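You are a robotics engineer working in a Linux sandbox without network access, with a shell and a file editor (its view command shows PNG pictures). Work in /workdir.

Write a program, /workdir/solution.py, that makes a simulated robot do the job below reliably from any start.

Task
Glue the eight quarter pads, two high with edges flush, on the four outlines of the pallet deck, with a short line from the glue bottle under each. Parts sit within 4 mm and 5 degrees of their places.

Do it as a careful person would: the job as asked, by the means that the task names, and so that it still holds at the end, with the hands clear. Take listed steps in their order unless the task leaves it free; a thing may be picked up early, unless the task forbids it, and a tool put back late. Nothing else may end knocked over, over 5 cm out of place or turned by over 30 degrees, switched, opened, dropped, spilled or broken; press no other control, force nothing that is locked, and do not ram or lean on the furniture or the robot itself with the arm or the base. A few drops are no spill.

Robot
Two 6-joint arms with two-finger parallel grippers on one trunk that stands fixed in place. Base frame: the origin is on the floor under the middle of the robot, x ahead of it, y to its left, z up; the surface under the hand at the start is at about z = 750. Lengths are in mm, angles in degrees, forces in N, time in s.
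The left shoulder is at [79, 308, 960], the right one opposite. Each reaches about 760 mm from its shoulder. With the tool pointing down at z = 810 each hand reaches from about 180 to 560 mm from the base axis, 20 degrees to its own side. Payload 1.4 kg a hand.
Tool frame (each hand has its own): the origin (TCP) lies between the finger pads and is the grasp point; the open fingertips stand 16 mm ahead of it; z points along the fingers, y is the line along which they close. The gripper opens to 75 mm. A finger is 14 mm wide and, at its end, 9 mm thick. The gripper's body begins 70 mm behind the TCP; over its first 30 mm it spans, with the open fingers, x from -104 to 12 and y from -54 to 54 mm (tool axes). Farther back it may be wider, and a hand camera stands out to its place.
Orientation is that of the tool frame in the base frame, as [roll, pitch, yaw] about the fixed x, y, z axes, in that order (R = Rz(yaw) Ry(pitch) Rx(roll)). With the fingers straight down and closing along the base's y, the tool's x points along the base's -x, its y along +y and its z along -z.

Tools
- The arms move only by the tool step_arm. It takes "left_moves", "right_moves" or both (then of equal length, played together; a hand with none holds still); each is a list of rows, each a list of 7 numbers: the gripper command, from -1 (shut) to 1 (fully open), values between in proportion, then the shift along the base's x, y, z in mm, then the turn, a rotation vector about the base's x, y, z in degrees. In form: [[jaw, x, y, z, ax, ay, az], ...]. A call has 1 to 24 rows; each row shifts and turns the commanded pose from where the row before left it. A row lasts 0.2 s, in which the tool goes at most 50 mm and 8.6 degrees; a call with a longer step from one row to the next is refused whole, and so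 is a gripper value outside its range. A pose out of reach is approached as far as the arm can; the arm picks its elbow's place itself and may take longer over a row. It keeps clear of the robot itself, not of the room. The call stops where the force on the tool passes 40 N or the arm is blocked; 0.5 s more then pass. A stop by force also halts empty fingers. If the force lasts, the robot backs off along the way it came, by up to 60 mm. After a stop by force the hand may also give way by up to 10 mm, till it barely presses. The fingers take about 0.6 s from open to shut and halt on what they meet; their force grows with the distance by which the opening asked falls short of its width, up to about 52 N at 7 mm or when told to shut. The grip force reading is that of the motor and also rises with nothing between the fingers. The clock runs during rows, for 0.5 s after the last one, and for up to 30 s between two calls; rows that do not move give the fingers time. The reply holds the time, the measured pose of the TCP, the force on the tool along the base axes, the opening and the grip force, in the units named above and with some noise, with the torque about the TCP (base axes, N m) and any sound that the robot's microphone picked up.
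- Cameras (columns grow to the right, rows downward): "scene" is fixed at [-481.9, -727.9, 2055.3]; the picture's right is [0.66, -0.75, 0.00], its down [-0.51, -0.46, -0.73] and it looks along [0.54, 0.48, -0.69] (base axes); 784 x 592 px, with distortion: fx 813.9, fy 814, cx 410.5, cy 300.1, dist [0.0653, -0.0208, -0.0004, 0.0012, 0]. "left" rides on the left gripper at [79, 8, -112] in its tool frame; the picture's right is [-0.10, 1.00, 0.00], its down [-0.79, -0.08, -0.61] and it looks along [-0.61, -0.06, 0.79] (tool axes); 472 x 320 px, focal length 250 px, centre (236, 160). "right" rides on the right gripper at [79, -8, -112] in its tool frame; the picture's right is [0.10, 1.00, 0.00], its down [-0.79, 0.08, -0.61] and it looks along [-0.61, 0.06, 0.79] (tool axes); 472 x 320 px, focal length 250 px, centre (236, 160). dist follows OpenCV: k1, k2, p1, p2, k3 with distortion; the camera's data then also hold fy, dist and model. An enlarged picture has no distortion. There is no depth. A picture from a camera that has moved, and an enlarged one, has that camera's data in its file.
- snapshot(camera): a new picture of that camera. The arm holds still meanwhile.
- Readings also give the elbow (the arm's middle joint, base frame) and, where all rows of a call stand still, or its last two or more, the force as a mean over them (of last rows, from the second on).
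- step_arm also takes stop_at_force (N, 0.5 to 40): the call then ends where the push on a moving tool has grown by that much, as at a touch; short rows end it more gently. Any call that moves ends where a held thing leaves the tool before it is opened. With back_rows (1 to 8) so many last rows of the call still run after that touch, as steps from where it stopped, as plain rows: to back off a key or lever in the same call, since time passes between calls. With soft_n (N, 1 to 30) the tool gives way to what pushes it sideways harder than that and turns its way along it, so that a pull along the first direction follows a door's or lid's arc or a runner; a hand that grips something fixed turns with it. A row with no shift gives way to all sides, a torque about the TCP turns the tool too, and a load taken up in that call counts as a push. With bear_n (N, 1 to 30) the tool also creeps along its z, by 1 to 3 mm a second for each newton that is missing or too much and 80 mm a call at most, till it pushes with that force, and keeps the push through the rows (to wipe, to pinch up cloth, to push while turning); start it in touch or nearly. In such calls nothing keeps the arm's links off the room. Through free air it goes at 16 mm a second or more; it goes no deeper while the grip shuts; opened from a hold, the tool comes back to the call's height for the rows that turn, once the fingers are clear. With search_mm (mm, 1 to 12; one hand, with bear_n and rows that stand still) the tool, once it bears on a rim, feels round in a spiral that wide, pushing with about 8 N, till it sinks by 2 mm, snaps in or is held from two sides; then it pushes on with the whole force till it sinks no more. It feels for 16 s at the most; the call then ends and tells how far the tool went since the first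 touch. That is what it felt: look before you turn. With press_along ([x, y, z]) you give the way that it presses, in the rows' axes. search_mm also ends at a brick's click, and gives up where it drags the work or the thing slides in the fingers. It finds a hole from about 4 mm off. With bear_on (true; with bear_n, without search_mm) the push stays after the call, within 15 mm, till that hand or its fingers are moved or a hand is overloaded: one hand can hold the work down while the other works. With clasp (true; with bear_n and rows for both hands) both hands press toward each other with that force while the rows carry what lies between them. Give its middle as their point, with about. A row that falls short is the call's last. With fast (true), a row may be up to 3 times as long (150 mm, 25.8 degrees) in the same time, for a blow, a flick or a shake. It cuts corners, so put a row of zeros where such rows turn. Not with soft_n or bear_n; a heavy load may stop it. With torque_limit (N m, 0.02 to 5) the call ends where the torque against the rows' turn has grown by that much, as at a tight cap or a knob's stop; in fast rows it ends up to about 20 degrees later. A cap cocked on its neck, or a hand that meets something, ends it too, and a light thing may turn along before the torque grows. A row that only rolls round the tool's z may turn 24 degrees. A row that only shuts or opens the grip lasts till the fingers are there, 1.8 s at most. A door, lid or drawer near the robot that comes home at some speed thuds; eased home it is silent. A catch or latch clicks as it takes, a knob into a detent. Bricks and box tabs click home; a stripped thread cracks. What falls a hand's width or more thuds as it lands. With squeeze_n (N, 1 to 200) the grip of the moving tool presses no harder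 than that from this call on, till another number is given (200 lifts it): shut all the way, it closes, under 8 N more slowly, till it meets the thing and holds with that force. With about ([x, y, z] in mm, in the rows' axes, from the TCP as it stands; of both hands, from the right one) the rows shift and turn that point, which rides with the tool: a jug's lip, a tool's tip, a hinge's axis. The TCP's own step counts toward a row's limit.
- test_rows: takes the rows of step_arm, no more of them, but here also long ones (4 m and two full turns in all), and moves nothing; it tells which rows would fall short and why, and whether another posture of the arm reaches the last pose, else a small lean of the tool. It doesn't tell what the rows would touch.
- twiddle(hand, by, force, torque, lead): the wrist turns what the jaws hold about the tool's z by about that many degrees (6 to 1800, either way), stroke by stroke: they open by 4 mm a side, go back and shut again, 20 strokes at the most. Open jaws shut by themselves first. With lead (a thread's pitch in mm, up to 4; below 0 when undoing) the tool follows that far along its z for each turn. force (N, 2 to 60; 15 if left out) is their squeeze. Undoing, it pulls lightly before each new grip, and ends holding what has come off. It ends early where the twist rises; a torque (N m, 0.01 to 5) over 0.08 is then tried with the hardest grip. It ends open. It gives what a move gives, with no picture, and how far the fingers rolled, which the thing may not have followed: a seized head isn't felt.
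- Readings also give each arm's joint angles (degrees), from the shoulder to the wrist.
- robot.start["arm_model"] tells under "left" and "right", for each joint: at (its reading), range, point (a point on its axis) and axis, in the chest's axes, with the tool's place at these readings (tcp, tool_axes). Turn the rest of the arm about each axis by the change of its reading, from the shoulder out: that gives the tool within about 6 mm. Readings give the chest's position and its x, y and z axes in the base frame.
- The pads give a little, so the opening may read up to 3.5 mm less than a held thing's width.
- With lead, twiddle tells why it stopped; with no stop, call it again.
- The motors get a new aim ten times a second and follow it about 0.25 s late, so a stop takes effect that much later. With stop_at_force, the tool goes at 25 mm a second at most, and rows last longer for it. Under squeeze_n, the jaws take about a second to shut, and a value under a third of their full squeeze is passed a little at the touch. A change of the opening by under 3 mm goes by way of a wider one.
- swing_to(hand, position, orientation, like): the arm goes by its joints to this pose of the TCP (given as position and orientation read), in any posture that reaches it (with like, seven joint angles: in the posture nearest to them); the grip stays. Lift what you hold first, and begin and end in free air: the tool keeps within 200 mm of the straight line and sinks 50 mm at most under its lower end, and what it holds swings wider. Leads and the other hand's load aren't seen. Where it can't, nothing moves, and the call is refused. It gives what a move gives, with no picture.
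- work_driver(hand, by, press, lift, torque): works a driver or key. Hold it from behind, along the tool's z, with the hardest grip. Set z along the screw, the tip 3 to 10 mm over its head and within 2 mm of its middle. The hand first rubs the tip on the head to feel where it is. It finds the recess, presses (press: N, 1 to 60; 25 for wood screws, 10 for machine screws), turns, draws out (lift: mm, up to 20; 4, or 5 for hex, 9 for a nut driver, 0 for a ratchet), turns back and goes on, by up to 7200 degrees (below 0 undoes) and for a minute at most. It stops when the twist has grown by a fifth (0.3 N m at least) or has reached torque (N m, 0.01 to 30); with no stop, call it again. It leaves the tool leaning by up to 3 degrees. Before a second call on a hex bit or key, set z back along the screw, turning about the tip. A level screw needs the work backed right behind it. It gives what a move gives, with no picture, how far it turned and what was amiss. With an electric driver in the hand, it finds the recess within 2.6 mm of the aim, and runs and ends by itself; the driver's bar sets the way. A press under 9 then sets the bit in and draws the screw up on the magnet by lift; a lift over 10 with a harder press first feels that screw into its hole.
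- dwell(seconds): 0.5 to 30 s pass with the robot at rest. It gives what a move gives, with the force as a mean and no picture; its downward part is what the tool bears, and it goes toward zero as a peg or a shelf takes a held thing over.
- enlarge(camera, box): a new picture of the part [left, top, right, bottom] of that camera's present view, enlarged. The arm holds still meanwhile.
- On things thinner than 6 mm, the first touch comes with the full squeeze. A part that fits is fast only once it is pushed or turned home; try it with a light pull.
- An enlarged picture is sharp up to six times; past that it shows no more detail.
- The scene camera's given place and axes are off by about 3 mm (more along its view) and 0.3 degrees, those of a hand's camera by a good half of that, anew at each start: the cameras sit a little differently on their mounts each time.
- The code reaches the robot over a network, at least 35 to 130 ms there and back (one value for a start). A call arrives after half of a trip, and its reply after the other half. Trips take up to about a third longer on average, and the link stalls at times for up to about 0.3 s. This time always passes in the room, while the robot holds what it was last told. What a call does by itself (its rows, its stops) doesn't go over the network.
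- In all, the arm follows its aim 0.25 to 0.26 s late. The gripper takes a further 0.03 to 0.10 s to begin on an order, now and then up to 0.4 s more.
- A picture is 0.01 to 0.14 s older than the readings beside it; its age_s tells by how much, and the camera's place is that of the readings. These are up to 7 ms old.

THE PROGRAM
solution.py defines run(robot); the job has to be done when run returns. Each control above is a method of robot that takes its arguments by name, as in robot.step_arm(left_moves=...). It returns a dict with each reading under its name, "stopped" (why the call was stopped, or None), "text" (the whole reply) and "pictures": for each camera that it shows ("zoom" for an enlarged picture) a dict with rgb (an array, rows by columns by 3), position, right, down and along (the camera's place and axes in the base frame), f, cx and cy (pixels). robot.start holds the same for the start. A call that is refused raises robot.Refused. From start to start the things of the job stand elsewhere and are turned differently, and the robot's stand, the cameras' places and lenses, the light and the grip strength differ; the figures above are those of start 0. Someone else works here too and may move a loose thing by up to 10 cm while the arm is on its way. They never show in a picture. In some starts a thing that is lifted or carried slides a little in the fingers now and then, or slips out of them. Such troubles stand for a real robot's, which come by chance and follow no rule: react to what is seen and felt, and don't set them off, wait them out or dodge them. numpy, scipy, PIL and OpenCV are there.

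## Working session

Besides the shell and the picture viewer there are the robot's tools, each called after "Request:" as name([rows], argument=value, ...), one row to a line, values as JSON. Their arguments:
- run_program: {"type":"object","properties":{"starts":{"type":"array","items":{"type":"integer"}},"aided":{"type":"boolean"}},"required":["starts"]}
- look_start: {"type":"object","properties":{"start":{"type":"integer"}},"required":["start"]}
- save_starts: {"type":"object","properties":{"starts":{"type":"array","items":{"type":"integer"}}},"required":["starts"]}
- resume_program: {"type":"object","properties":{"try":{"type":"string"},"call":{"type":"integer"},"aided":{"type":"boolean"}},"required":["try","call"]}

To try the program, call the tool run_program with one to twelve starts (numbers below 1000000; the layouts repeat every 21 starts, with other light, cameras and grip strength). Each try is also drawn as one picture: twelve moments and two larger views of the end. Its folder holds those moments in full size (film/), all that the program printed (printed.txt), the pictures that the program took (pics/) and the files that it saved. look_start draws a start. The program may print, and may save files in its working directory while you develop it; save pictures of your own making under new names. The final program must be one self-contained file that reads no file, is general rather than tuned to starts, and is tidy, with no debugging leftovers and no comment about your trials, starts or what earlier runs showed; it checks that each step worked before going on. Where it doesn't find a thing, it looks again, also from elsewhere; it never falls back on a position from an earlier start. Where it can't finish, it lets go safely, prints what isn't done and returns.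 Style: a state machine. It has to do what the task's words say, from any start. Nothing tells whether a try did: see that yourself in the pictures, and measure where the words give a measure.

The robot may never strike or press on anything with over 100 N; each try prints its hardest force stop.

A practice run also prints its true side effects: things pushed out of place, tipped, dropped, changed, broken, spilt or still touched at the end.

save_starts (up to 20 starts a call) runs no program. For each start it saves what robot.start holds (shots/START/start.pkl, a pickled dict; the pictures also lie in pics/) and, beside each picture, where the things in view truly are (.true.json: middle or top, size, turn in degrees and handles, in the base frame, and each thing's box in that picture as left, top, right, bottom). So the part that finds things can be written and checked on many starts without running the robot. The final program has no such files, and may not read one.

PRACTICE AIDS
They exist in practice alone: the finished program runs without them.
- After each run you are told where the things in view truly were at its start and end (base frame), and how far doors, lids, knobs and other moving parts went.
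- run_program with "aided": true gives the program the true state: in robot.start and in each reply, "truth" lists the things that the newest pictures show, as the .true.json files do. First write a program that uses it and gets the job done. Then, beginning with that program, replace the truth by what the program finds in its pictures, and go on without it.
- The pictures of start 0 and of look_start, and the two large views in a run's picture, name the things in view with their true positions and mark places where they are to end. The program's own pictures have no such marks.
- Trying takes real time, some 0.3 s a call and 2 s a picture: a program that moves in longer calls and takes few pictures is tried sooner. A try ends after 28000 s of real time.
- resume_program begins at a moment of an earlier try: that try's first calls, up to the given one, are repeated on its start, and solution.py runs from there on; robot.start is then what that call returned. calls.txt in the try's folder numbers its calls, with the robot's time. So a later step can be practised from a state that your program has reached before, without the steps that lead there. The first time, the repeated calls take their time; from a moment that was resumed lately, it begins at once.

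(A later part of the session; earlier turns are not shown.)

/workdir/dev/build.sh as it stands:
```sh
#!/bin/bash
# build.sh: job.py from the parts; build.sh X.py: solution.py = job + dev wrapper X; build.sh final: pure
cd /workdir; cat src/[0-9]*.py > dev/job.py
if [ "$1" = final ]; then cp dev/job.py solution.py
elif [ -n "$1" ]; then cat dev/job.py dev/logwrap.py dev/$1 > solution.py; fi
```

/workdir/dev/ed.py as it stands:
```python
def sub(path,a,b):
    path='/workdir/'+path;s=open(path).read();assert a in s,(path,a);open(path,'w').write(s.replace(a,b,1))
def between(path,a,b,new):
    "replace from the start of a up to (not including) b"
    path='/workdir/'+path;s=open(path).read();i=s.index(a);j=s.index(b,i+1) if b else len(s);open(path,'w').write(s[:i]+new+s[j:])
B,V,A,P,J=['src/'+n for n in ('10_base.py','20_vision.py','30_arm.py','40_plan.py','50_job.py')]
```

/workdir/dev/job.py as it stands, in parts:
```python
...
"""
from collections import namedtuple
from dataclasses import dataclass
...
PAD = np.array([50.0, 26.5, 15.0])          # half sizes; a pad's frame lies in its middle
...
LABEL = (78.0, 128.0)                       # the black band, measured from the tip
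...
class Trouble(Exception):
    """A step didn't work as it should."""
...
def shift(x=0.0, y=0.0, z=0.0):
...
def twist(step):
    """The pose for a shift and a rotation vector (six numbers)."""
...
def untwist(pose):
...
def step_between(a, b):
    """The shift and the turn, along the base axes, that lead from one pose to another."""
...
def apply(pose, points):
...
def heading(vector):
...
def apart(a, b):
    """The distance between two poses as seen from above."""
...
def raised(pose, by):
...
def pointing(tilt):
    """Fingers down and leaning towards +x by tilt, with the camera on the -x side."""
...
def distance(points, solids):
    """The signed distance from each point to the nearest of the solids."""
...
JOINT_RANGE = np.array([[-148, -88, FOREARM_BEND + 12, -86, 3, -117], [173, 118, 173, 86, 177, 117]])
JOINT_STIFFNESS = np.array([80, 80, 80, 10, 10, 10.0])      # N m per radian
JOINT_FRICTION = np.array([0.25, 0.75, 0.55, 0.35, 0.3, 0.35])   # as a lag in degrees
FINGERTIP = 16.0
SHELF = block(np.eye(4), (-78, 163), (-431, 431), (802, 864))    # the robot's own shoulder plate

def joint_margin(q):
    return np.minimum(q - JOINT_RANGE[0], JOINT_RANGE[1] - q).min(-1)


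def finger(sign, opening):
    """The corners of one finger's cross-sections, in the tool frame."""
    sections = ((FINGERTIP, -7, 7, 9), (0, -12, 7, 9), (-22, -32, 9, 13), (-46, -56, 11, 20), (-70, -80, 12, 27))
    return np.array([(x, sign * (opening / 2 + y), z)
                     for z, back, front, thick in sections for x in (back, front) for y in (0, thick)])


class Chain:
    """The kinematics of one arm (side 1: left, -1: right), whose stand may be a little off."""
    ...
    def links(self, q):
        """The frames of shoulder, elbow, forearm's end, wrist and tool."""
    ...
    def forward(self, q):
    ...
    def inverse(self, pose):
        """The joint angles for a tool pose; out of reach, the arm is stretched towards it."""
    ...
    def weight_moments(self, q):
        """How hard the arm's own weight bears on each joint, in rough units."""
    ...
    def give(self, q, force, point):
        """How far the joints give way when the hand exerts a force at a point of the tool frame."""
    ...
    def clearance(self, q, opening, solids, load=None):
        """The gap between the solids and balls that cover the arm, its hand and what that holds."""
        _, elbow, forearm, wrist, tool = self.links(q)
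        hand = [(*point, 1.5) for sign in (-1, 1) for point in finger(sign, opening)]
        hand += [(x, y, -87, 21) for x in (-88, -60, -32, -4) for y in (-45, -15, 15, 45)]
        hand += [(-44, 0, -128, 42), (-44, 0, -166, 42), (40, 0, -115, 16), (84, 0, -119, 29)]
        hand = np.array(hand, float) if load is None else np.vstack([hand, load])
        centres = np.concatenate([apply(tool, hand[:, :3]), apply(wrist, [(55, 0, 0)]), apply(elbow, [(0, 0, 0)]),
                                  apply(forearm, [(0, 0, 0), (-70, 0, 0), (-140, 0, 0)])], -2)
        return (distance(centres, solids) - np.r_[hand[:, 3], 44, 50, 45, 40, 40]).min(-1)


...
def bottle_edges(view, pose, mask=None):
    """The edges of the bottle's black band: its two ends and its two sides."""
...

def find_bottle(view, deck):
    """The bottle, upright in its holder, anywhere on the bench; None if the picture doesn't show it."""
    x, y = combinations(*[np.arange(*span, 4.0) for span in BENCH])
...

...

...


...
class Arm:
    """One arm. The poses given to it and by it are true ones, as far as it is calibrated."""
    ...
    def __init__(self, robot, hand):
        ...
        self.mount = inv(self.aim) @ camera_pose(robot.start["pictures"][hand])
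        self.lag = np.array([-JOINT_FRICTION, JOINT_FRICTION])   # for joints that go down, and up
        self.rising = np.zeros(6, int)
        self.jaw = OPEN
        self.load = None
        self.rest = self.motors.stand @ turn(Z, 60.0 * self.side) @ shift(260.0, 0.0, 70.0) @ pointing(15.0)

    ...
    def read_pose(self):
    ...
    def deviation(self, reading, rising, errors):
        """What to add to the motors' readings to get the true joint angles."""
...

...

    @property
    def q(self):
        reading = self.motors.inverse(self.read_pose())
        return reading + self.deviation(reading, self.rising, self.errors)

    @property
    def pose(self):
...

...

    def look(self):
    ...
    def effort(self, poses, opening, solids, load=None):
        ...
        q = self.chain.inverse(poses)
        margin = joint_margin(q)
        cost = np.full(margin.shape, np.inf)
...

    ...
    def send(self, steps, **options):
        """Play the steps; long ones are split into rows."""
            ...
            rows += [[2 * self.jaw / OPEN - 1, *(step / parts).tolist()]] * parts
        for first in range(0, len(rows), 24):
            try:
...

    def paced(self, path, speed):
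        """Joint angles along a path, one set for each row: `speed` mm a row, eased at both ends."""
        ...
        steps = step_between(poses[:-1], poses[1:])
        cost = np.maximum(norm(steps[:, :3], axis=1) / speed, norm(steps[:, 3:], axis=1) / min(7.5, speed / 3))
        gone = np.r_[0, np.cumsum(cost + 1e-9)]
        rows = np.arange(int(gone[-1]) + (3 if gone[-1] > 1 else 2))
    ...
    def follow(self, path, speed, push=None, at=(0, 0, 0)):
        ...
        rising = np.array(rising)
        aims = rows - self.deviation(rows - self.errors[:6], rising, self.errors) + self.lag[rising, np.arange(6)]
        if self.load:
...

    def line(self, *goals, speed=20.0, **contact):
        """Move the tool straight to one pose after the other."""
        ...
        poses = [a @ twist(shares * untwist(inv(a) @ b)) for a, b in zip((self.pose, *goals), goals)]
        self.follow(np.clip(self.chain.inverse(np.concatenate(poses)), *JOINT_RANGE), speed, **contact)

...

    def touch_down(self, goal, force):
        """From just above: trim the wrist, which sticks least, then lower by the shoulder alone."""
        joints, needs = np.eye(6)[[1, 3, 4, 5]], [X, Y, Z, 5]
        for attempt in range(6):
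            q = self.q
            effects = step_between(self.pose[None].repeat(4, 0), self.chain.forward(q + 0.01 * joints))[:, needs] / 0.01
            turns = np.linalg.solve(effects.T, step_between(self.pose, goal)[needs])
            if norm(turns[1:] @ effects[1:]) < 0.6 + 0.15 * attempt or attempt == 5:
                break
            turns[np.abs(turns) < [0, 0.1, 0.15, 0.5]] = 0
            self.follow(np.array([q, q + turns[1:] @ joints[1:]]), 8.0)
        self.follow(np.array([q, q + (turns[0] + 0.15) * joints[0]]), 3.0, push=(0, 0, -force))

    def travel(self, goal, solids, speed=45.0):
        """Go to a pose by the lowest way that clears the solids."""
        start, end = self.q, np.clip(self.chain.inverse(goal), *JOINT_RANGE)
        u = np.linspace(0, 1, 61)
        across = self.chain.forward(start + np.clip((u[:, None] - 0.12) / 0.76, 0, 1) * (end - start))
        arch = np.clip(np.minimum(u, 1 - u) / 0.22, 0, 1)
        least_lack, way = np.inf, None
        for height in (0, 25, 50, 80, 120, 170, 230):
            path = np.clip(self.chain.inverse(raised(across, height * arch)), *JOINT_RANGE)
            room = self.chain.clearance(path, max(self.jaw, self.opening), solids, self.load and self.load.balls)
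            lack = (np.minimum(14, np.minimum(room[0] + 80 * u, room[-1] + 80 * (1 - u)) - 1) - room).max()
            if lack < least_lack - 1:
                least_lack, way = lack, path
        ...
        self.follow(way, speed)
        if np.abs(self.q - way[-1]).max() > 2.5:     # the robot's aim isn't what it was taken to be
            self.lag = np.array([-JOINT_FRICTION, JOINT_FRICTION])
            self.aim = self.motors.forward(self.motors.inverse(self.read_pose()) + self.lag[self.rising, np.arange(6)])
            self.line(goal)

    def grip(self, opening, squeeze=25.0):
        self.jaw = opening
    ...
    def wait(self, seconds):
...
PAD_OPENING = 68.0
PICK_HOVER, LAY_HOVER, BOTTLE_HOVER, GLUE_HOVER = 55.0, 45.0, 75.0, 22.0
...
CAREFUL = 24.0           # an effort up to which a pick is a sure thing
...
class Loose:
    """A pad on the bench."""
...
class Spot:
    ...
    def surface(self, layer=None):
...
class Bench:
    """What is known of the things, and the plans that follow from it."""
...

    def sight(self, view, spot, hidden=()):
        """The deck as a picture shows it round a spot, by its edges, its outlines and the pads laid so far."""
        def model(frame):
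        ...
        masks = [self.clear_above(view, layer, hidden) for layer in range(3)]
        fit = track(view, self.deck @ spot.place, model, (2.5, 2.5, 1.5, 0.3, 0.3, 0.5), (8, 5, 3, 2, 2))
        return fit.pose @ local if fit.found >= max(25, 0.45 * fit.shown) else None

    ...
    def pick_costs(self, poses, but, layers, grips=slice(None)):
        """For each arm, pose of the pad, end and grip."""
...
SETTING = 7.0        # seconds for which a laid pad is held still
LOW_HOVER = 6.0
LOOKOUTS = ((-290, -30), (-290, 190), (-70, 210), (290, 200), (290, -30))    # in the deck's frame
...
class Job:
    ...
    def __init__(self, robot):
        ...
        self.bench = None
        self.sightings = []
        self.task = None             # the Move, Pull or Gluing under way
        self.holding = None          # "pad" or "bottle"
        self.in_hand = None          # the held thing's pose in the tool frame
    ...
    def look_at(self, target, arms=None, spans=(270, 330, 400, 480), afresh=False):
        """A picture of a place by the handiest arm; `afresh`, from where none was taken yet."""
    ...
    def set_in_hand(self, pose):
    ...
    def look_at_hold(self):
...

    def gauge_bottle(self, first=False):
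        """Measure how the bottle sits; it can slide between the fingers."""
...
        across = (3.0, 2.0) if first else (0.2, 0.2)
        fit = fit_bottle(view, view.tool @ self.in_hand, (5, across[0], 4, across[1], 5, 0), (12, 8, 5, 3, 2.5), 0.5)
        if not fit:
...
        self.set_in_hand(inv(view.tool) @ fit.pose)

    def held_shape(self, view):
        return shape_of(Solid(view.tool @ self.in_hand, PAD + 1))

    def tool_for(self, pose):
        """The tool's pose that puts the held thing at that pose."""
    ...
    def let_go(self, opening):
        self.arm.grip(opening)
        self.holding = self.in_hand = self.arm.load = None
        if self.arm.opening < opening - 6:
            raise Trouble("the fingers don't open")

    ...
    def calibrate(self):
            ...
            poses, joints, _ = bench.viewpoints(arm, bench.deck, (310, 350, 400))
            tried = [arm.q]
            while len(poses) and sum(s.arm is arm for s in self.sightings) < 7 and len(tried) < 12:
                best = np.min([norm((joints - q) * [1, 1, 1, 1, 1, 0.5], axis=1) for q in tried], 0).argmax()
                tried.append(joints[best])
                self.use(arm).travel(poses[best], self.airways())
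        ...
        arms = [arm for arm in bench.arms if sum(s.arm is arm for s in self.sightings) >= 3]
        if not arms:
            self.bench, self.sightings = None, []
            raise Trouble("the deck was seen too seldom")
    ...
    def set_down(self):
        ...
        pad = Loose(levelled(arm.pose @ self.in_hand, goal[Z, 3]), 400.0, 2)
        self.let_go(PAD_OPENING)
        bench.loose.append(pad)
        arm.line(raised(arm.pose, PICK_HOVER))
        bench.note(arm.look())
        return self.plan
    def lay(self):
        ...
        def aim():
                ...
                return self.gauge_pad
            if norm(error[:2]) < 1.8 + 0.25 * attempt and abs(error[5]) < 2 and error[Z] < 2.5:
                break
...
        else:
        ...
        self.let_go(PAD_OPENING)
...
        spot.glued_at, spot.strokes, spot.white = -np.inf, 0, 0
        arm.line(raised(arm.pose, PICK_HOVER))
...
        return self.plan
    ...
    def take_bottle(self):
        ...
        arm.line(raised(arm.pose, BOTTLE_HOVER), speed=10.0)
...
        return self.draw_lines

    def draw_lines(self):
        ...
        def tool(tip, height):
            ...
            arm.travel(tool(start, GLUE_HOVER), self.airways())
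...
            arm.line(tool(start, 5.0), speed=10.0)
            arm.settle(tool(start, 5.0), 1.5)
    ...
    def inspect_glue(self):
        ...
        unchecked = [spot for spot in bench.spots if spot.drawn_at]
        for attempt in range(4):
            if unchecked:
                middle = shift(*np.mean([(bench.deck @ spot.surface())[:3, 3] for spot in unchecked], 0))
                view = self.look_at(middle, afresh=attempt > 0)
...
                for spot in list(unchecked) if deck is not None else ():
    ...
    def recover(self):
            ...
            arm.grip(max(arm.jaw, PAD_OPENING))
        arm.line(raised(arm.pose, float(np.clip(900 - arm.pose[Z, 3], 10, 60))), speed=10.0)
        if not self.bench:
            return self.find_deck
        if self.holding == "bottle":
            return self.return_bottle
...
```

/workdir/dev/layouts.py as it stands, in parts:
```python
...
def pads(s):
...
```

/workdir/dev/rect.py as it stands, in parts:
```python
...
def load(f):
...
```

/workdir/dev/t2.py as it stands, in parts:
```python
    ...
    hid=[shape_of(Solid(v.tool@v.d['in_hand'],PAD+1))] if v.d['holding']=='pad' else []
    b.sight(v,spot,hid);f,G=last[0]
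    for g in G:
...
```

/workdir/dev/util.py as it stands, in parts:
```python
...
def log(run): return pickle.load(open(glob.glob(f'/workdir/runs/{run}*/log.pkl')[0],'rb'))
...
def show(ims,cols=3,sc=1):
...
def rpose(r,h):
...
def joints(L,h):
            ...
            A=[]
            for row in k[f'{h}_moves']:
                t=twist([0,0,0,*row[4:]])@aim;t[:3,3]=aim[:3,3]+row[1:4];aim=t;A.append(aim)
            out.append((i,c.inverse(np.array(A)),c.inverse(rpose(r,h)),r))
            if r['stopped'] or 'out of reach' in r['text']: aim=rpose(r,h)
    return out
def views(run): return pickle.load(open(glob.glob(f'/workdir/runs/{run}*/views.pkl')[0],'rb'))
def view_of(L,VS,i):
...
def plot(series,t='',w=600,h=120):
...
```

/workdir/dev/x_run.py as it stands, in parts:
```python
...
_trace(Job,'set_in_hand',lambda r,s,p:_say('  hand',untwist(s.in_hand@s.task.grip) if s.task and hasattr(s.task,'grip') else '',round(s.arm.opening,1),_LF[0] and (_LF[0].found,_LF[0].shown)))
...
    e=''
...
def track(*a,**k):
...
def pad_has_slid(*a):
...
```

```bash
cd /workdir/dev; cat > t1.py <<'EOF'
from util import *
L=log('016');Jn=joints(L,'right')
A=np.array([x[1][-1] for x in Jn]);Q=np.array([x[2] for x in Jn])
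ims=[]
for lo,hi in ((1,61),(65,125)):
  for j in (0,1,2,3,4):
    ims.append(plot([A[lo:hi,j],Q[lo:hi,j]],f'j{j+1}',680,170))
ims=[ims[i+5*k] for i in range(5) for k in range(2)]
show(ims,2)
c=Chain(-1)
for i,(n,k,r) in enumerate(L):
    if i>len(L)-17: print(i,n,c.inverse(rpose(r,'right')).round(2))
EOF
python3 t1.py
```

```text
143 step_arm [10.47 35.14 92.17 52.9  90.4   0.57]
144 step_arm [10.47 35.82 92.9  51.38 90.4   0.57]
145 dwell [10.48 35.87 92.84 51.5  90.4   0.58]
146 dwell [10.47 35.86 92.88 51.46 90.4   0.57]
147 dwell [10.47 35.87 92.89 51.44 90.4   0.57]
148 dwell [10.47 35.85 92.93 51.43 90.4   0.57]
149 step_arm [10.48 35.52 91.98 55.01 90.37  0.58]
150 dwell [10.44 35.47 91.74 54.99 90.38  0.54]
151 dwell [10.44 35.48 91.7  55.03 90.38  0.54]
152 dwell [10.43 35.49 91.65 55.06 90.38  0.53]
153 dwell [10.43 35.5  91.61 55.09 90.38  0.53]
154 step_arm [10.45 35.63 92.7  51.27 90.4   0.55]
155 dwell [10.45 35.69 92.75 51.37 90.4   0.55]
156 dwell [10.46 35.67 92.79 51.34 90.4   0.56]
157 dwell [10.46 35.66 92.83 51.31 90.4   0.56]
158 dwell [10.45 35.73 92.74 51.44 90.4   0.55]
```

View /workdir/tmp/m.png

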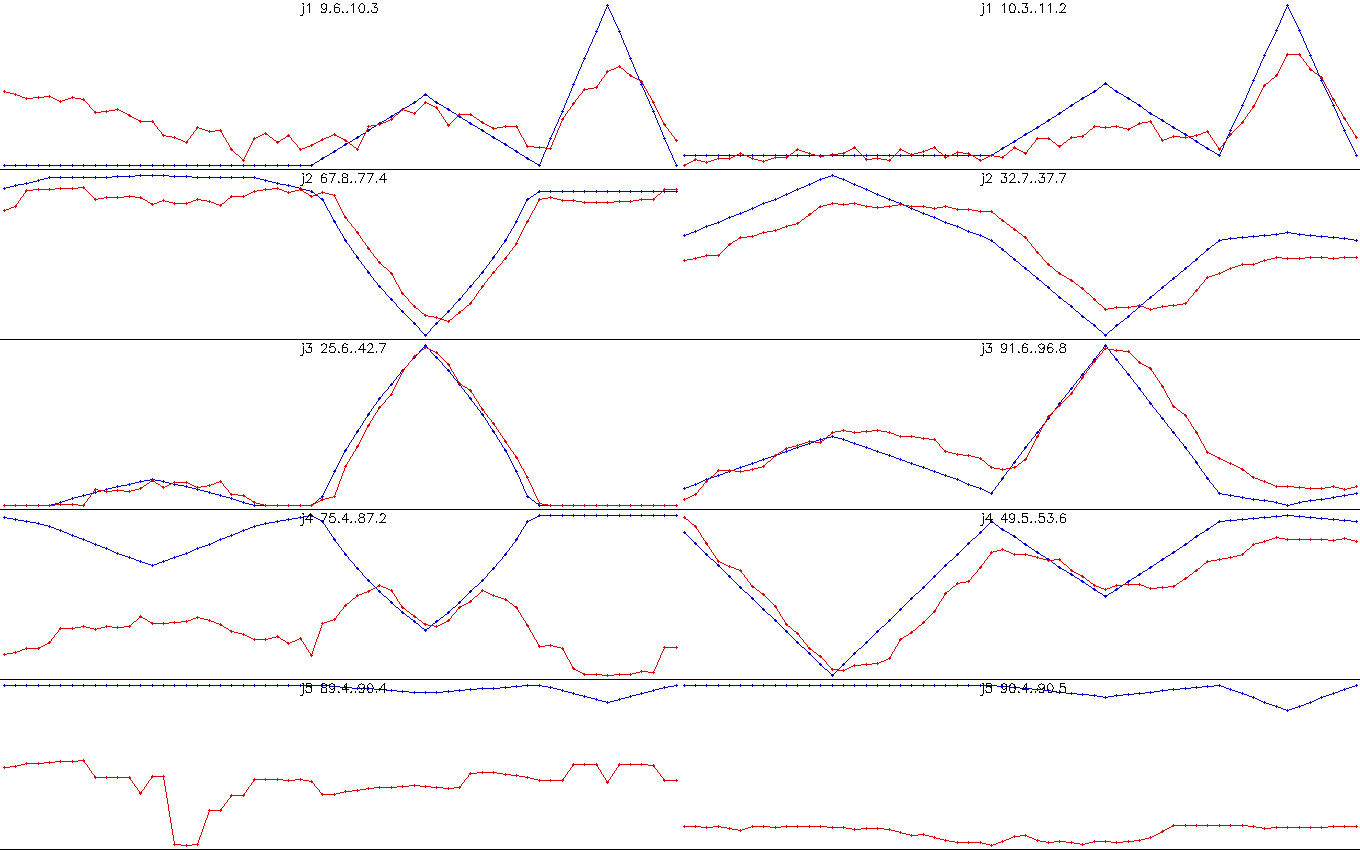

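```bash
cd /workdir/dev; cat > t1.py <<'EOF'
from util import *
for run in ('018_start1','018_start5','018_start6','018_start2'):
  L=log(run)
  for h in ('left','right'):
    c=Chain(1 if h=='left' else -1);Jn=joints(L,h);R=[[] for _ in range(6)]
    for (i0,A0,q0,r0),(i,A,q,r) in zip(Jn,Jn[1:]):
        if 'reach' in r['text'] or len(A)<4 or q[2]<42 or c.forward(q)[2,3]<850: continue
        AA=np.vstack([A0[-1:],A]);w=c.weight_moments(q)
        for j in range(6):
            d=AA[-1,j]-AA[-4,j];D=q[j]-q0[j]
            if abs(d)>.3 and d*D>0 and abs(D)>1.5 and (np.diff(AA[:,j])*d>-0.05).all(): R[j].append((A[-1,j]-q[j],1,np.sign(d),w[j],q[j]))
    o=[]
    for j in range(6):
        M=np.array(R[j])
        if len(M)<10: o.append('-');continue
        X_=M[:,1:4].copy();X_[:,2]-=X_[:,2].mean()
        x=np.linalg.lstsq(X_,M[:,0],rcond=None)[0];o.append(f'{x[0]:5.2f} {x[1]:4.2f} {x[2]:5.2f} s{np.std(M[:,0]-X_@x):.2f}')
    print(run[4:],h[0],' | '.join(o))
EOF
python3 t1.py
```

```text
start1 l -0.00 0.29  0.00 s0.27 | -0.42 0.76 -0.02 s0.48 | -0.27 0.63 -0.28 s0.44 | -0.03 0.57 -0.79 s0.40 |  0.14 0.25 -0.28 s0.50 | -0.27 0.53  0.00 s0.31
start1 r -0.15 0.25  0.00 s0.19 | -0.22 0.91 -0.13 s0.41 |  0.48 0.22  0.41 s0.74 | -0.40 0.15 -2.21 s0.55 | -0.01 0.37  0.20 s0.14 | -0.14 0.48  0.00 s0.17
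start5 l  0.14 0.22  0.00 s0.30 |  0.11 0.70  0.06 s0.42 | -1.14 0.68  0.43 s0.55 |  0.60 0.49 -0.70 s0.50 |  0.51 0.21 -1.52 s0.67 | -0.51 0.39  0.00 s0.44
start5 r -0.02 0.33  0.00 s0.11 |  0.16 0.61 -0.01 s0.25 | - | - | - |  0.03 0.38  0.00 s0.20
start6 l  0.09 0.21  0.00 s0.30 |  0.05 0.68 -0.02 s0.44 | -0.58 0.50 -0.64 s0.62 |  0.15 0.46 -0.28 s0.60 |  0.39 0.22 -0.53 s0.48 | -0.35 0.35  0.00 s0.38
start6 r  1.20 -0.02  0.00 s1.59 |  0.89 1.09 -0.22 s1.18 | -4.96 0.66  2.27 s2.86 |  3.05 -0.32 -6.44 s1.99 |  0.43 0.67 -1.14 s0.80 |  1.21 0.65  0.00 s1.45
start2 l -0.05 0.34  0.00 s0.32 | -0.02 0.99 -0.03 s0.69 | -0.48 0.89 -0.23 s0.74 |  0.25 0.04 -0.29 s1.07 |  0.80 0.02 -8.13 s1.16 | -0.37 0.48  0.00 s0.64
start2 r - | - | - | - | - | -
```

```bash
cd /workdir/dev; cat > t1.py <<'EOF'
from util import *
c=Chain(1)
def gaps(q):
    sh,el,fo,wr,t=c.links(q)
    cam=apply(t,[(84,0,-119),(40,0,-115),(-44,0,-128),(0,0,-87),(0,0,0)])
    seg=np.linspace(sh[:3,3]-[0,0,90],el[:3,3],30)
    return cam[0].round(),norm(cam[:,None]-seg,axis=-1).min(1).round(),round(float(c.clearance(q,75,[SHELF])))
for run in ('018_start2','018_start5','018_start6'):
    L=log(run)
    for i,A,q,r in joints(L,'left'):
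        if i==25:
            print(run,r['text'].split('\n')[0][50:] if 0 else [l for l in r['text'].split('\n') if 'reach' in l])
            for a in A[-7:]: print(a.round(),*gaps(a))
            print('read',q.round(),*gaps(q))
EOF
python3 t1.py
```

```text
018_start2 ["left hand out of reach, approached as far as the arm can: row 18 (row 18: the arm would meet the robot's body; short by 5.0 mm and 3.0 degrees)"]
[ 33. -30. 132.  55. 102.  -8.] [ 134.  284. 1040.] [115. 157. 239. 197. 201.] 91
[ 33. -33. 134.  54. 101.  -1.] [ 120.  277. 1031.] [107. 151. 234. 191. 193.] 86
[ 33. -36. 136.  54. 101.   5.] [ 106.  268. 1023.] [101. 145. 229. 185. 185.] 83
[ 32. -39. 139.  53. 101.  11.] [  95.  259. 1014.] [100. 141. 224. 180. 178.] 80
[ 32. -41. 140.  53. 101.  16.] [  88.  252. 1009.] [100. 140. 220. 176. 173.] 78
[ 32. -42. 141.  52. 101.  18.] [  84.  248. 1006.] [101. 139. 219. 174. 171.] 77
[ 32. -42. 141.  52. 101.  18.] [  84.  248. 1006.] [101. 139. 219. 174. 171.] 77
read [ 33. -37. 137.  54. 101.   8.] [ 100.  264. 1021.] [101. 144. 228. 183. 183.] 83
018_start5 ["left hand out of reach, approached as far as the arm can: row 19 (row 19: the arm would meet the robot's body; short by 3.0 mm and 3.0 degrees)"]
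[ 11. -28. 131.  54.  90. -33.] [ 166.  351. 1043.] [150. 176. 239. 205. 207.] 100
[ 10. -32. 134.  54.  89. -27.] [ 148.  343. 1034.] [134. 164. 234. 196. 197.] 94
[  9. -35. 136.  53.  88. -21.] [ 132.  334. 1025.] [118. 153. 229. 188. 187.] 89
[  8. -38. 139.  53.  87. -15.] [ 118.  323. 1016.] [105. 144. 224. 180. 178.] 85
[  7. -40. 141.  52.  86. -11.] [ 109.  314. 1010.] [ 96. 137. 220. 175. 171.] 82
[  7. -42. 141.  52.  85.  -8.] [ 104.  310. 1007.] [ 92. 135. 218. 172. 169.] 81
[  7. -42. 141.  52.  85.  -8.] [ 104.  310. 1007.] [ 92. 135. 218. 172. 169.] 81
read [  8. -40. 139.  53.  87. -13.] [ 112.  318. 1016.] [101. 141. 223. 178. 175.] 85
018_start6 ["left hand out of reach, approached as far as the arm can: row 17 (row 17: the arm would meet the robot's body; short by 10.0 mm and 7.0 degrees)"]
[ 31. -30. 132.  56. 100. -13.] [ 138.  295. 1043.] [117. 157. 236. 194. 197.] 87
[ 31. -33. 134.  55. 100.  -6.] [ 121.  288. 1034.] [106. 148. 231. 187. 187.] 81
[ 31. -37. 137.  55.  99.   1.] [ 106.  280. 1025.] [ 98. 142. 226. 181. 178.] 77
[ 31. -40. 139.  54.  99.   7.] [  92.  270. 1016.] [ 93. 136. 221. 174. 170.] 73
[ 31. -42. 141.  54.  99.  12.] [  84.  263. 1010.] [ 93. 134. 216. 170. 165.] 70
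[ 31. -44. 142.  54.  98.  14.] [  80.  259. 1007.] [ 93. 133. 214. 168. 162.] 69
[ 31. -44. 142.  54.  98.  14.] [  80.  259. 1007.] [ 93. 133. 214. 168. 162.] 69
read [ 31. -36. 136.  55.  99.  -0.] [ 108.  281. 1028.] [ 99. 143. 227. 182. 180.] 78
```

```bash
cd /workdir/dev; cat > t1.py <<'EOF'
from util import *
S=pickle.load(open('../shots/0/start.pkl','rb'))
for h in ('left','right'):
    m=S['arm_model'][h];print([j['range'] for j in (m['joints'] if isinstance(m,dict) and 'joints' in m else m)])
import job
for run in ('018_start1','018_start5','018_start6','018_start2'):
    st=pickle.load(open(f'../runs/{run}/states.pkl','rb'))
    import io
    class U(pickle.Unpickler):
        def persistent_load(s,n): return None if n=='robot' else getattr(job,n)
    J=U(io.BytesIO(st[max(st)][1])).load()
    for a in J.arms: print(run,a.hand,a.errors[:6],a.errors[6:12],a.errors[24:])
EOF
python3 t1.py
```

```text
Traceback (most recent call last):
  File "/workdir/dev/t1.py", line 4, in <module>
    m=S['arm_model'][h];print([j['range'] for j in (m['joints'] if isinstance(m,dict) and 'joints' in m else m)])
                               ~^^^^^^^^^
TypeError: string indices must be integers, not 'str'
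```

```bash
cd /workdir/dev; sed -i "s/    m=S\['arm_model'\]\[h\];print.*/    print(str(S['arm_model'][h])[:900])/" t1.py; python3 t1.py
```

```text
{'at': [-22.33, 6.01, 0.0, 99.96, 74.35, 90.67, -22.27], 'range': [[-148.0, 173.0], [-88.0, 118.0], [0.0, 0.0], [2.0, 175.0], [-88.0, 88.0], [2.0, 178.0], [-118.0, 118.0]], 'point': [[60.0, 300.0, -40.9], [78.5, 307.6, 0.0], [78.5, 307.6, 0.0], [104.1, 318.1, 262.5], [337.2, 413.9, 252.8], [373.4, 428.7, 178.6], [336.5, 414.0, 143.5]], 'axis': [[0.0, 0.0, -1.0], [-0.38, 0.925, 0.0], [0.0, 0.0, 0.0], [-0.38, 0.925, 0.0], [-0.38, 0.925, 0.0], [0.925, 0.38, -0.0055], [0.0095, -0.0087, 0.9999]], 'slides': [False, False, False, False, False, False, False], 'tcp': [291.3, 415.1, 13.0], 'tool_axes': [[-1.0, -0.0011, 0.0095], [-0.001, 1.0, 0.0087], [-0.0095, 0.0087, -0.9999]]}
{'at': [13.39, 9.55, 0.0, 95.36, 75.65, 89.5, 13.37], 'range': [[-148.0, 173.0], [-88.0, 118.0], [0.0, 0.0], [2.0, 175.0], [-88.0, 88.0], [2.0, 178.0], [-118.0, 118.0]], 'point': [[60.0, -300.0, -40.9], [79.5, -295.3, 0.0], [79.5, -295.3, 0.0], [122.1, -285.2, 260.3], [367.4, -226.8, 255.3], [405.1, -217.8, 180.9], [366.3, -226.8, 146.0]], 'axis': [[0.0, 0.0, 1.0], [-0.2316, 0.9728, 0.0], [0.0, 0.0, 0.0], [-0.2316, 0.9728, 0.0], [-0.2316, 0.9728, 0.0], [-0.9728, -0.2315, 0.0097], [-0.0114, 0.0062, -0.9999]], 'slides': [False, False, False, False, False, False, False], 'tcp': [320.8, -226.0, 15.5], 'tool_axes': [[-0.9999, -0.0004, 0.0114], [-0.0003, 1.0, 0.0062], [-0.0114, 0.0062, -0.9999]]}
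018_start1 left [ 0.86 -0.1   0.6  -0.24  1.31  1.38] [-0.    0.01  0.    0.26  0.06  0.  ] [-1.09 -1.65  0.76  0.11 -0.28 -0.  ]
018_start1 right [ 0.14  0.11  0.    2.68  1.95 -4.09] [-0.    0.04  0.01  0.13  0.01  0.  ] [ 1.09  1.65 -1.36 -0.24 -0.48  0.  ]
018_start5 left [-0.53 -0.35  0.11 -1.35 -0.14  1.15] [ 0.    0.03 -0.    0.12  0.21  0.  ] [ 1.7   1.42 -0.24  0.2  -0.34  0.  ]
018_start5 right [ 0.58 -0.39 -0.03 -4.01 -0.63  0.43] [ 0.    0.06  0.01 -0.05 -0.05 -0.  ] [-1.7  -1.42 -0.16 -0.3  -0.79  0.  ]
018_start6 left [ 0.6  -0.13  0.23 -1.67 -0.61  0.57] [-0.    0.04  0.    0.1   0.2   0.  ] [-2.3  -0.27 -0.38 -0.03 -0.02 -0.  ]
018_start6 right [-0.91  0.55  0.58  1.35 -0.4  -1.78] [0.   0.05 0.01 0.05 0.02 0.  ] [ 2.3   0.27 -1.04 -0.14 -1.39 -0.  ]
018_start2 left [ 1.12 -0.22  0.13 -0.65 -1.64 -2.17] [0.   0.04 0.   0.1  0.19 0.  ] [-2.19 -0.61 -0.15 -0.17  0.03 -0.  ]
018_start2 right [-0.32  0.49  0.63  3.08  2.25 -1.21] [-0.    0.03  0.02  0.04 -0.06 -0.  ] [ 2.19  0.61 -2.34 -0.41 -1.24 -0.  ]
```

```bash
cd /workdir; cat > tmp/e.py <<'EOF'
import sys; sys.path.insert(0,'/workdir/dev')
from ed import *
sub(B,'from collections import','import re\nfrom collections import')
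sub(B,'np.array([0.25, 0.75, 0.55, 0.35, 0.3, 0.35])   # as a lag','np.array([0.24, 0.72, 0.52, 0.46, 0.28, 0.38])   # as a lag')
between(B,'def joint_margin','def finger','')
sub(B,'''        _, elbow, forearm, wrist, tool = self.links(q)
''','''        shoulder, elbow, forearm, wrist, tool = self.links(q)
''')
sub(B,'''        return (distance(centres, solids) - np.r_[hand[:, 3], 44, 50, 45, 40, 40]).min(-1)
''','''        upper_arm = np.linspace(raised(shoulder, -90.0)[..., :3, 3], elbow[..., :3, 3], 8, axis=-2)
        camera_gap = norm(upper_arm - apply(tool, [(84, 0, -119)]), axis=-1).min(-1) - 104
        return np.minimum((distance(centres, solids) - np.r_[hand[:, 3], 44, 50, 45, 40, 40]).min(-1), camera_gap)
''')
# arm
sub(A,'''        self.lag = np.array([-JOINT_FRICTION, JOINT_FRICTION])   # for joints that go down, and up
        self.rising = np.zeros(6, int)
''','''        self.lead = np.zeros(6)              # what the joints' aims need beyond their friction
        self.rising = np.zeros(6, int)       # the way each joint went last
''')
sub(A,'shift(260.0, 0.0, 70.0) @ pointing(15.0)','shift(250.0, 0.0, 60.0) @ pointing(20.0)')
sub(A,'''    @property
    def opening(self):''','''    @property
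    def limits(self):
        return JOINT_RANGE + self.errors[:6]

    @property
    def opening(self):''')
sub(A,'margin = joint_margin(q)','margin = np.minimum(q - self.limits[0], self.limits[1] - q).min(-1)')
between(A,'        for first in range(0, len(rows), 24):','    def paced(','''        while rows:
            try:
                self.reply = self.robot.step_arm(**{f"{self.hand}_moves": rows[:24]}, **options)
            except self.robot.Refused as refusal:
                raise Trouble(f"a move was refused: {refusal}") from None
            if self.reply["stopped"]:
                self.aim = self.read_pose()
                raise Trouble(f"the {self.hand} arm was stopped: {self.reply['stopped']}")
            short = re.search(r"out of reach.*?row (\\d+).*?short by ([\\d.]+) mm and ([\\d.]+)", self.reply["text"])
            played = int(short[1]) if short else 24      # a row that falls short is a call's last
            for row in rows[:played]:
                turned = twist([0, 0, 0, *row[4:]]) @ self.aim
                turned[:3, 3] = self.aim[:3, 3] + row[1:4]
                self.aim = turned
            if short and (float(short[2]) > 12 or float(short[3]) > 8):
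                raise Trouble(f"a pose is out of the {self.hand} arm's reach")
            rows = rows[played:]

    def aim_at(self, angles):
        """Take the motors' aims through these joint angles, and give the arm time to get there."""
        poses = np.concatenate([self.aim[None], self.motors.forward(np.clip(angles, *JOINT_RANGE))])
        self.send(np.vstack([step_between(poses[:-1], poses[1:]), np.zeros((1, 6))]))

''')
sub(A,'''        cost = np.maximum(norm(steps[:, :3], axis=1) / speed, norm(steps[:, 3:], axis=1) / min(7.5, speed / 3))
''','''        turns = np.maximum(norm(steps[:, 3:], axis=1), np.abs(np.diff(path, axis=0)).max(1))
        cost = np.maximum(norm(steps[:, :3], axis=1) / speed, turns / min(7.5, speed / 4))
''')
between(A,'        aims = rows - self.deviation(','    def line(','''        aims = rows - self.deviation(rows - self.errors[:6], rising, self.errors) + (2 * rising - 1) * JOINT_FRICTION
        if self.load:
            aims += self.chain.give(rows, (0, 0, self.load.weight), self.load.middle)
        if push is not None:
            aims += self.chain.give(rows, push, at)
        self.aim_at(aims + self.lead)
        if push is None:
            self.lead = np.clip(self.lead + 0.7 * np.clip(rows[-1] - self.q, -0.8, 0.8), -1.6, 1.6)

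''')
s=open('/workdir/'+A).read()
s=s.replace('np.concatenate(poses)), *JOINT_RANGE)','np.concatenate(poses)), *self.limits)').replace('self.chain.inverse(goal), *JOINT_RANGE)','self.chain.inverse(goal), *self.limits)').replace('height * arch)), *JOINT_RANGE)','height * arch)), *self.limits)')
open('/workdir/'+A,'w').write(s)
between(A,'    def touch_down(','    def travel(','''    def touch_down(self, goal, force):
        """From just above: trim the wrist, then lower by the shoulder alone. A joint that is to
        stand still has its aim put in the middle of its friction, so that it doesn't creep."""
        joints, needs = np.eye(6)[[1, 3, 4, 5]], [X, Y, Z, 5]
        slack = (2 * self.rising - 1) * JOINT_FRICTION

        def nudge(turns, share, steps=1):
            nonlocal slack
            taken_up = np.where(turns * slack > 0, slack, share * np.sign(turns) * JOINT_FRICTION)
            start = self.motors.inverse(self.aim) + taken_up - slack
            self.aim_at(start + np.linspace(1 / steps, 1, steps)[:, None] * turns)
            self.rising, slack = np.where(turns, turns > 0, self.rising), taken_up

        nudge(np.zeros(6), 0.0)
        for attempt in range(9):
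            effects = step_between(self.pose[None], self.chain.forward(self.q + 0.01 * joints))[:, needs] / 0.01
            turns = np.linalg.solve(effects.T, step_between(self.pose, goal)[needs])
            if norm(turns[1:] @ effects[1:]) < 0.5 + 0.08 * attempt or attempt == 8:
                break
            turns[np.abs(turns) < [0, 0.08, 0.12, 0.45]] = 0
            nudge(0.75 * turns[1:] @ joints[1:] + min(turns[0] - 0.6, 0.0) * joints[0], 0.7)
        press = self.chain.give(self.q[None], (0, 0, -force), (0, 0, 0))[0, 1]
        nudge((turns[0] + press + 0.2) * joints[0], 1.0, 5)

''')
between(A,'        if np.abs(self.q - way[-1]).max() > 2.5:','    def grip(','''        if np.abs(self.q - way[-1]).max() > 2.5:
            self.line(goal)

''')
# vision
sub(V,'''def find_bottle(''','''def fit_held_bottle(view, guess):
    """The bottle between the fingers, where it should be or else slid some way."""
    pivot = shift(z=LABEL[1] - 20)

    def model(pose):
        return [edges._replace(points=edges.points - pivot[:3, 3]) for edges in bottle_edges(view, pose @ inv(pivot))]

    pitch_axis = inv(guess)[:3, :3] @ view.tool[:3, Y]
    fits = []
    for z, pitch in product((0, -8, -16, -24, -32, 8), (0, -12, 12)):
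        start = guess @ pivot @ twist([0, 0, z, *pitch * pitch_axis])
        fits.append(track(view, start, model, (4, 2, 4, 1.5, 5, 0), (12, 8, 5, 3, 2.5)))
        if fits[0].found >= max(22, 0.92 * fits[0].shown):
            break
    fit = max(fits, key=lambda fit: fit.found - 0.6 * fit.shown)
    return fit._replace(pose=fit.pose @ inv(pivot)) if fit.found >= max(16, 0.75 * fit.shown) else None


def find_bottle(''')
# bench
sub(P,'def sight(self, view, spot, hidden=()):','def sight(self, view, spot, deck, hidden=()):')
sub(P,'''        """The deck as a picture shows it round a spot, by its edges, its outlines and the pads laid so far."""''','''        """The deck near a guess, as a picture shows it round a spot: by its edges, its outlines and
        the pads laid so far. None if the picture is at odds with that."""''')
sub(P,'fit = track(view, self.deck @ spot.place, model, (2.5, 2.5, 1.5, 0.3, 0.3, 0.5)','fit = track(view, deck @ spot.place, model, (2.0, 2.0, 1.2, 0.25, 0.25, 0.4)')
sub(P,'if fit.found >= max(25, 0.45 * fit.shown) else None','if fit.found >= 0.5 * fit.shown - 5 else None')
# job
sub(J,'LOW_HOVER = 6.0','LOW_HOVER = 9.0')
between(J,'    def gauge_bottle(','    def held_shape(','''    def gauge_bottle(self):
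        """Measure how the bottle sits in the fingers; returns whether that is still a good hold."""
        view = self.look_at_hold()
        fit = fit_held_bottle(view, view.tool @ self.in_hand)
        if not fit:
            raise Trouble("can't make out the bottle in the fingers")
        self.set_in_hand(inv(view.tool) @ fit.pose)
        slid = step_between(self.task.grip, inv(self.in_hand))
        return norm(slid[:3]) < 11 and norm(slid[3:]) < 8

''')
sub(J,'''        self.gauge_bottle(first=True)
        return self.draw_lines''','''        return self.draw_lines if self.gauge_bottle() else self.return_bottle''')
sub(J,'''            self.gauge_bottle()
            arm.line(tool(start, 5.0)''','''            if not self.gauge_bottle():
                break
            arm.line(tool(start, 5.0)''')
sub(J,'''            view = self.look_at_hold()
            if pad_has_slid(view, view.tool @ self.in_hand, tolerance):
                arm.line(raised(self.tool_for(deck @ goal), LAY_HOVER))
                return None
            deck = bench.sight(view, spot, [self.held_shape(view)])
            if deck is None:
                raise Trouble("the deck isn't where it was")
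            return untwist(inv(deck @ goal) @ view.tool @ self.in_hand)
''','''            for _ in range(2):
                view = self.look_at_hold()
                if pad_has_slid(view, view.tool @ self.in_hand, tolerance):
                    arm.line(raised(self.tool_for(deck @ goal), LAY_HOVER))
                    return None
                seen = bench.sight(view, spot, deck, [self.held_shape(view)])
                if seen is not None:
                    deck = seen
                    return untwist(inv(deck @ goal) @ view.tool @ self.in_hand)
                arm.wait(0.5)
            raise Trouble("the deck isn't where it was")
''')
sub(J,'''            bias -= 0.6 * error * level
            arm.line(raised(arm.pose, LOW_HOVER + 8), speed=12.0)''','''            bias -= 0.4 * error * level
            arm.line(raised(arm.pose, LOW_HOVER + 10), speed=12.0)''')
sub(J,'norm(error[:2]) < 1.8 + 0.25 * attempt','norm(error[:2]) < 1.6 + 0.25 * attempt')
sub(J,'''        self.let_go(PAD_OPENING)
        spot.pads.append(goal @ twist(error * level))
        spot.glued_at, spot.strokes, spot.white = -np.inf, 0, 0
''','''        spot.pads.append(goal @ twist(error * level))
        spot.glued_at, spot.strokes, spot.white = -np.inf, 0, 0
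        self.let_go(PAD_OPENING)
''')
sub(J,'bench.sight(arm.look(), spot)','bench.sight(arm.look(), spot, deck)')
sub(J,'''        self.arm.grip(opening)
        self.holding = self.in_hand = self.arm.load = None
''','''        self.holding = self.in_hand = self.arm.load = None
        self.arm.grip(opening)
''')
sub(J,'''        for attempt in range(4):
            if unchecked:
                middle = shift(*np.mean([(bench.deck @ spot.surface())[:3, 3] for spot in unchecked], 0))
                view = self.look_at(middle, afresh=attempt > 0)
                deck = bench.sight(view, unchecked[0])''','''        for attempt in range(7):
            if unchecked:
                unchecked.append(unchecked.pop(0))
                view = self.look_at(bench.deck @ unchecked[0].surface(), afresh=attempt > 3)
                deck = bench.sight(view, unchecked[0], bench.deck)''')
sub(J,'''            tried = [arm.q]
            while len(poses) and sum(s.arm is arm for s in self.sightings) < 7 and len(tried) < 12:
                best = np.min([norm((joints - q) * [1, 1, 1, 1, 1, 0.5], axis=1) for q in tried], 0).argmax()
''','''            tried = self.postures.setdefault(arm, [arm.q])
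            while len(poses) and sum(s.arm is arm for s in self.sightings) < 7 and len(tried) < 12:
                best = np.min([norm((joints - q) * [1, 1, 1, 1, 1, 0.5], axis=1) for q in tried], 0).argmax()
''')
sub(J,'''        if not arms:
            self.bench, self.sightings = None, []''','''        self.postures = {}
        if not arms:
            self.bench, self.sightings = None, []''')
sub(J,'''        self.sightings = []
''','''        self.sightings = []
        self.postures = {}           # while calibrating: the joint angles each arm has looked from
''')
sub(J,'''        arm.line(raised(arm.pose, float(np.clip(900 - arm.pose[Z, 3], 10, 60))), speed=10.0)
        if not self.bench:
            return self.find_deck
''','''        if arm.pose[Z, 3] < 950:
            arm.line(raised(arm.pose, float(np.clip(900 - arm.pose[Z, 3], 10, 60))), speed=10.0)
        if not self.bench or self.postures:
            return self.calibrate if self.bench else self.find_deck
''')
sub('dev/x_run.py','def _sight(r,b,view,spot,*a,**k):','def _sight(r,b,view,spot,*a,**k):')
sub('dev/t2.py','b.sight(v,spot,hid)','b.sight(v,spot,b.deck,hid)')
sub('dev/util.py','''            for row in k[f'{h}_moves']:''','''            m=re.search(r'out of reach.*?row (\\d+)',r['text'])
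            for row in k[f'{h}_moves'][:int(m[1]) if m else 24]:''')
sub('dev/util.py',"if r['stopped'] or 'out of reach' in r['text']: aim","if r['stopped']: aim")
EOF
python3 tmp/e.py; dev/build.sh; cd dev;  cat > t1.py <<'EOF'
from util import *
L=log('018_start2');VS=views('018_start2')
for i in (58,60,69,78,87,91,101,110):
    v=view_of(L,VS,i);p=v.tool@VS[58]['in_hand'];t=time.process_time()
    f=fit_held_bottle(v,p);print(i,f and (f.found,f.shown,untwist(inv(p)@f.pose).round(1)),round(time.process_time()-t,2))
L=log('018_start1');VS=views('018_start1')
for i in [k for k in VS if VS[k]['holding']=='bottle']:
    v=view_of(L,VS,i);p=v.tool@v.d['in_hand'];t=time.process_time()
    f=fit_held_bottle(v,p);print(i,f and (f.found,f.shown,untwist(inv(p)@f.pose).round(1)),round(time.process_time()-t,2))
EOF
python3 t1.py
```

```text
58 (36, 38, array([ -4.5,   1.3, -24.6,   0. ,   0.9,  -0. ])) 0.15
60 (37, 38, array([ -4.6,   1.5, -24.6,   0.1,   0.9,  -0. ])) 0.14
69 (37, 38, array([-11.3,   0.9, -24.2,  -0.1,   3.8,  -0. ])) 0.08
78 (37, 38, array([-13.2,   0.8, -24.4,  -0.1,   5. ,   0.1])) 0.07
87 (32, 38, array([-29.3,   0.3, -21.2,  -0.4,  11.4,  -0. ])) 0.08
91 (37, 38, array([-29.2,   0. , -21.2,  -0.6,  11.3,  -0. ])) 0.07
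101 (37, 38, array([-29.6,   0.3, -21.1,  -0.4,  11.3,  -0. ])) 0.07
110 (37, 38, array([-29.7,   0.4, -21. ,  -0.4,  11.4,  -0. ])) 0.07
62 (28, 28, array([-0.1, -0.8,  0.1,  0. , -0.4, -0. ])) 0.0
64 (28, 28, array([ 0. , -0.1,  0. , -0. , -0. , -0. ])) 0.0
70 (28, 28, array([ 0. ,  0.1, -0. ,  0. , -0. , -0. ])) 0.0
75 (28, 28, array([ 0.1, -0.1,  0. , -0.1, -0.1, -0. ])) 0.0
80 (27, 28, array([-0.3,  0.1, -0. ,  0.1,  0.1, -0. ])) 0.0
87 (28, 28, array([ 0.1, -0.1,  0. , -0.1, -0. , -0. ])) 0.0
196 (28, 28, array([-1.2, -0.6,  0.3,  0.3, -0.1, -0. ])) 0.0
198 (28, 28, array([-0.1, -0.1, -0. , -0. ,  0.1, -0. ])) 0.0
203 (28, 28, array([-0.1,  0.1, -0.1,  0. ,  0.1, -0. ])) 0.0
284 (27, 28, array([-0.8, -0.3,  0.7,  0.3, -0.1, -0. ])) 0.0
286 (28, 28, array([-0. , -0.2, -0. , -0.1,  0. , -0. ])) 0.0
291 (27, 28, array([-0.1, -0. , -0. , -0. ,  0.1, -0. ])) 0.0
298 (28, 28, array([-0.1, -0.1, -0. , -0.1,  0.1, -0. ])) 0.0
305 (27, 28, array([-0.1,  0.1, -0.1,  0.1,  0.1, -0. ])) 0.0
310 (27, 28, array([ 0.1, -0.1,  0. , -0.1, -0.1, -0. ])) 0.0
436 (28, 28, array([-1.5, -0.7, -0.3,  0.4,  0.1, -0. ])) 0.0
438 (28, 28, array([-0.6, -0.1, -0.1, -0. ,  0.4, -0. ])) 0.0
443 (28, 28, array([ 0.2,  0.1,  0. ,  0. , -0.2, -0. ])) 0.0
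```

```bash
cd /workdir/dev; cat > t3.py <<'EOF'
from util import *
class RB: start=pickle.load(open('../shots/0/start.pkl','rb'))
ims=[]
for s in range(21):
    D=layouts.deck(s);arms=[a for a in (Arm(RB,'left'),Arm(RB,'right')) if apart(a.chain.stand,D)<670]
    b=Bench(D,arms);b.bottle=D@shift(90,180,-5);b.loose=[Loose(p,100,3) for p in layouts.pads(s)]
    im=np.full((215,340,3),255,np.uint8)
    px=lambda P:np.round(np.c_[170-(P[:,1]-D[1,3])*.36,210-(P[:,0]-200)*.36]).astype(np.int32)
    box=lambda T,h:px(apply(T,[(h[0],h[1],0),(h[0],-h[1],0),(-h[0],-h[1],0),(-h[0],h[1],0)]))
    cv2.polylines(im,[box(D,(160,114))],True,(0,0,0))
    cv2.circle(im,tuple(px(b.bottle[None,:3,3])[0].tolist()),11,(0,0,0),-1)
    for a in arms:
        for r in (520,680): cv2.circle(im,tuple(px(a.chain.stand[None,:3,3])[0].tolist()),int(r*.36),(200,200,200))
    o=[]
    for p in b.loose:
        b.daring=CAREFUL;c=b.pick_costs(p.pose,p,0).min();b.daring=np.inf;d=b.pick_costs(p.pose,p,0).min()
        cv2.fillConvexPoly(im,box(p.pose,PAD),(0,160,0) if np.isfinite(c) else (0,170,230) if np.isfinite(d) else (0,0,220))
        if not np.isfinite(c):
            a=min(arms,key=lambda a:apart(a.chain.stand,p.pose));v=p.pose[:3,3]-a.chain.stand[:3,3]
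            o.append(f'r{norm(v[:2]):.0f}/a{abs((heading(v)-heading(p.pose[:3,0])+90)%180-90):.0f}/{d:.0f}')
    print(s,*o)
    cv2.putText(im,str(s),(3,14),0,.5,(0,0,0));ims.append(im)
show(ims,4)
EOF
python3 t3.py
```

```text
0 r662/a6/inf r574/a86/inf
1 r560/a84/inf r613/a66/inf
2
3 r612/a75/inf r663/a64/inf
4 r596/a42/inf r516/a61/inf
5 r693/a16/inf r580/a68/inf
6 r603/a54/inf r691/a52/inf r563/a74/inf
7 r549/a61/inf
8 r623/a57/inf
9
10 r596/a76/inf r640/a52/inf
11 r641/a73/inf
12 r610/a77/inf r716/a19/inf r640/a54/inf
13 r597/a70/inf
14 r580/a59/39
15 r619/a64/inf r627/a76/inf
16 r588/a65/inf r579/a74/inf
17 r702/a43/inf r546/a76/inf
18 r725/a60/inf
19 r598/a49/inf r546/a89/inf
20 r541/a81/inf r689/a25/inf
```

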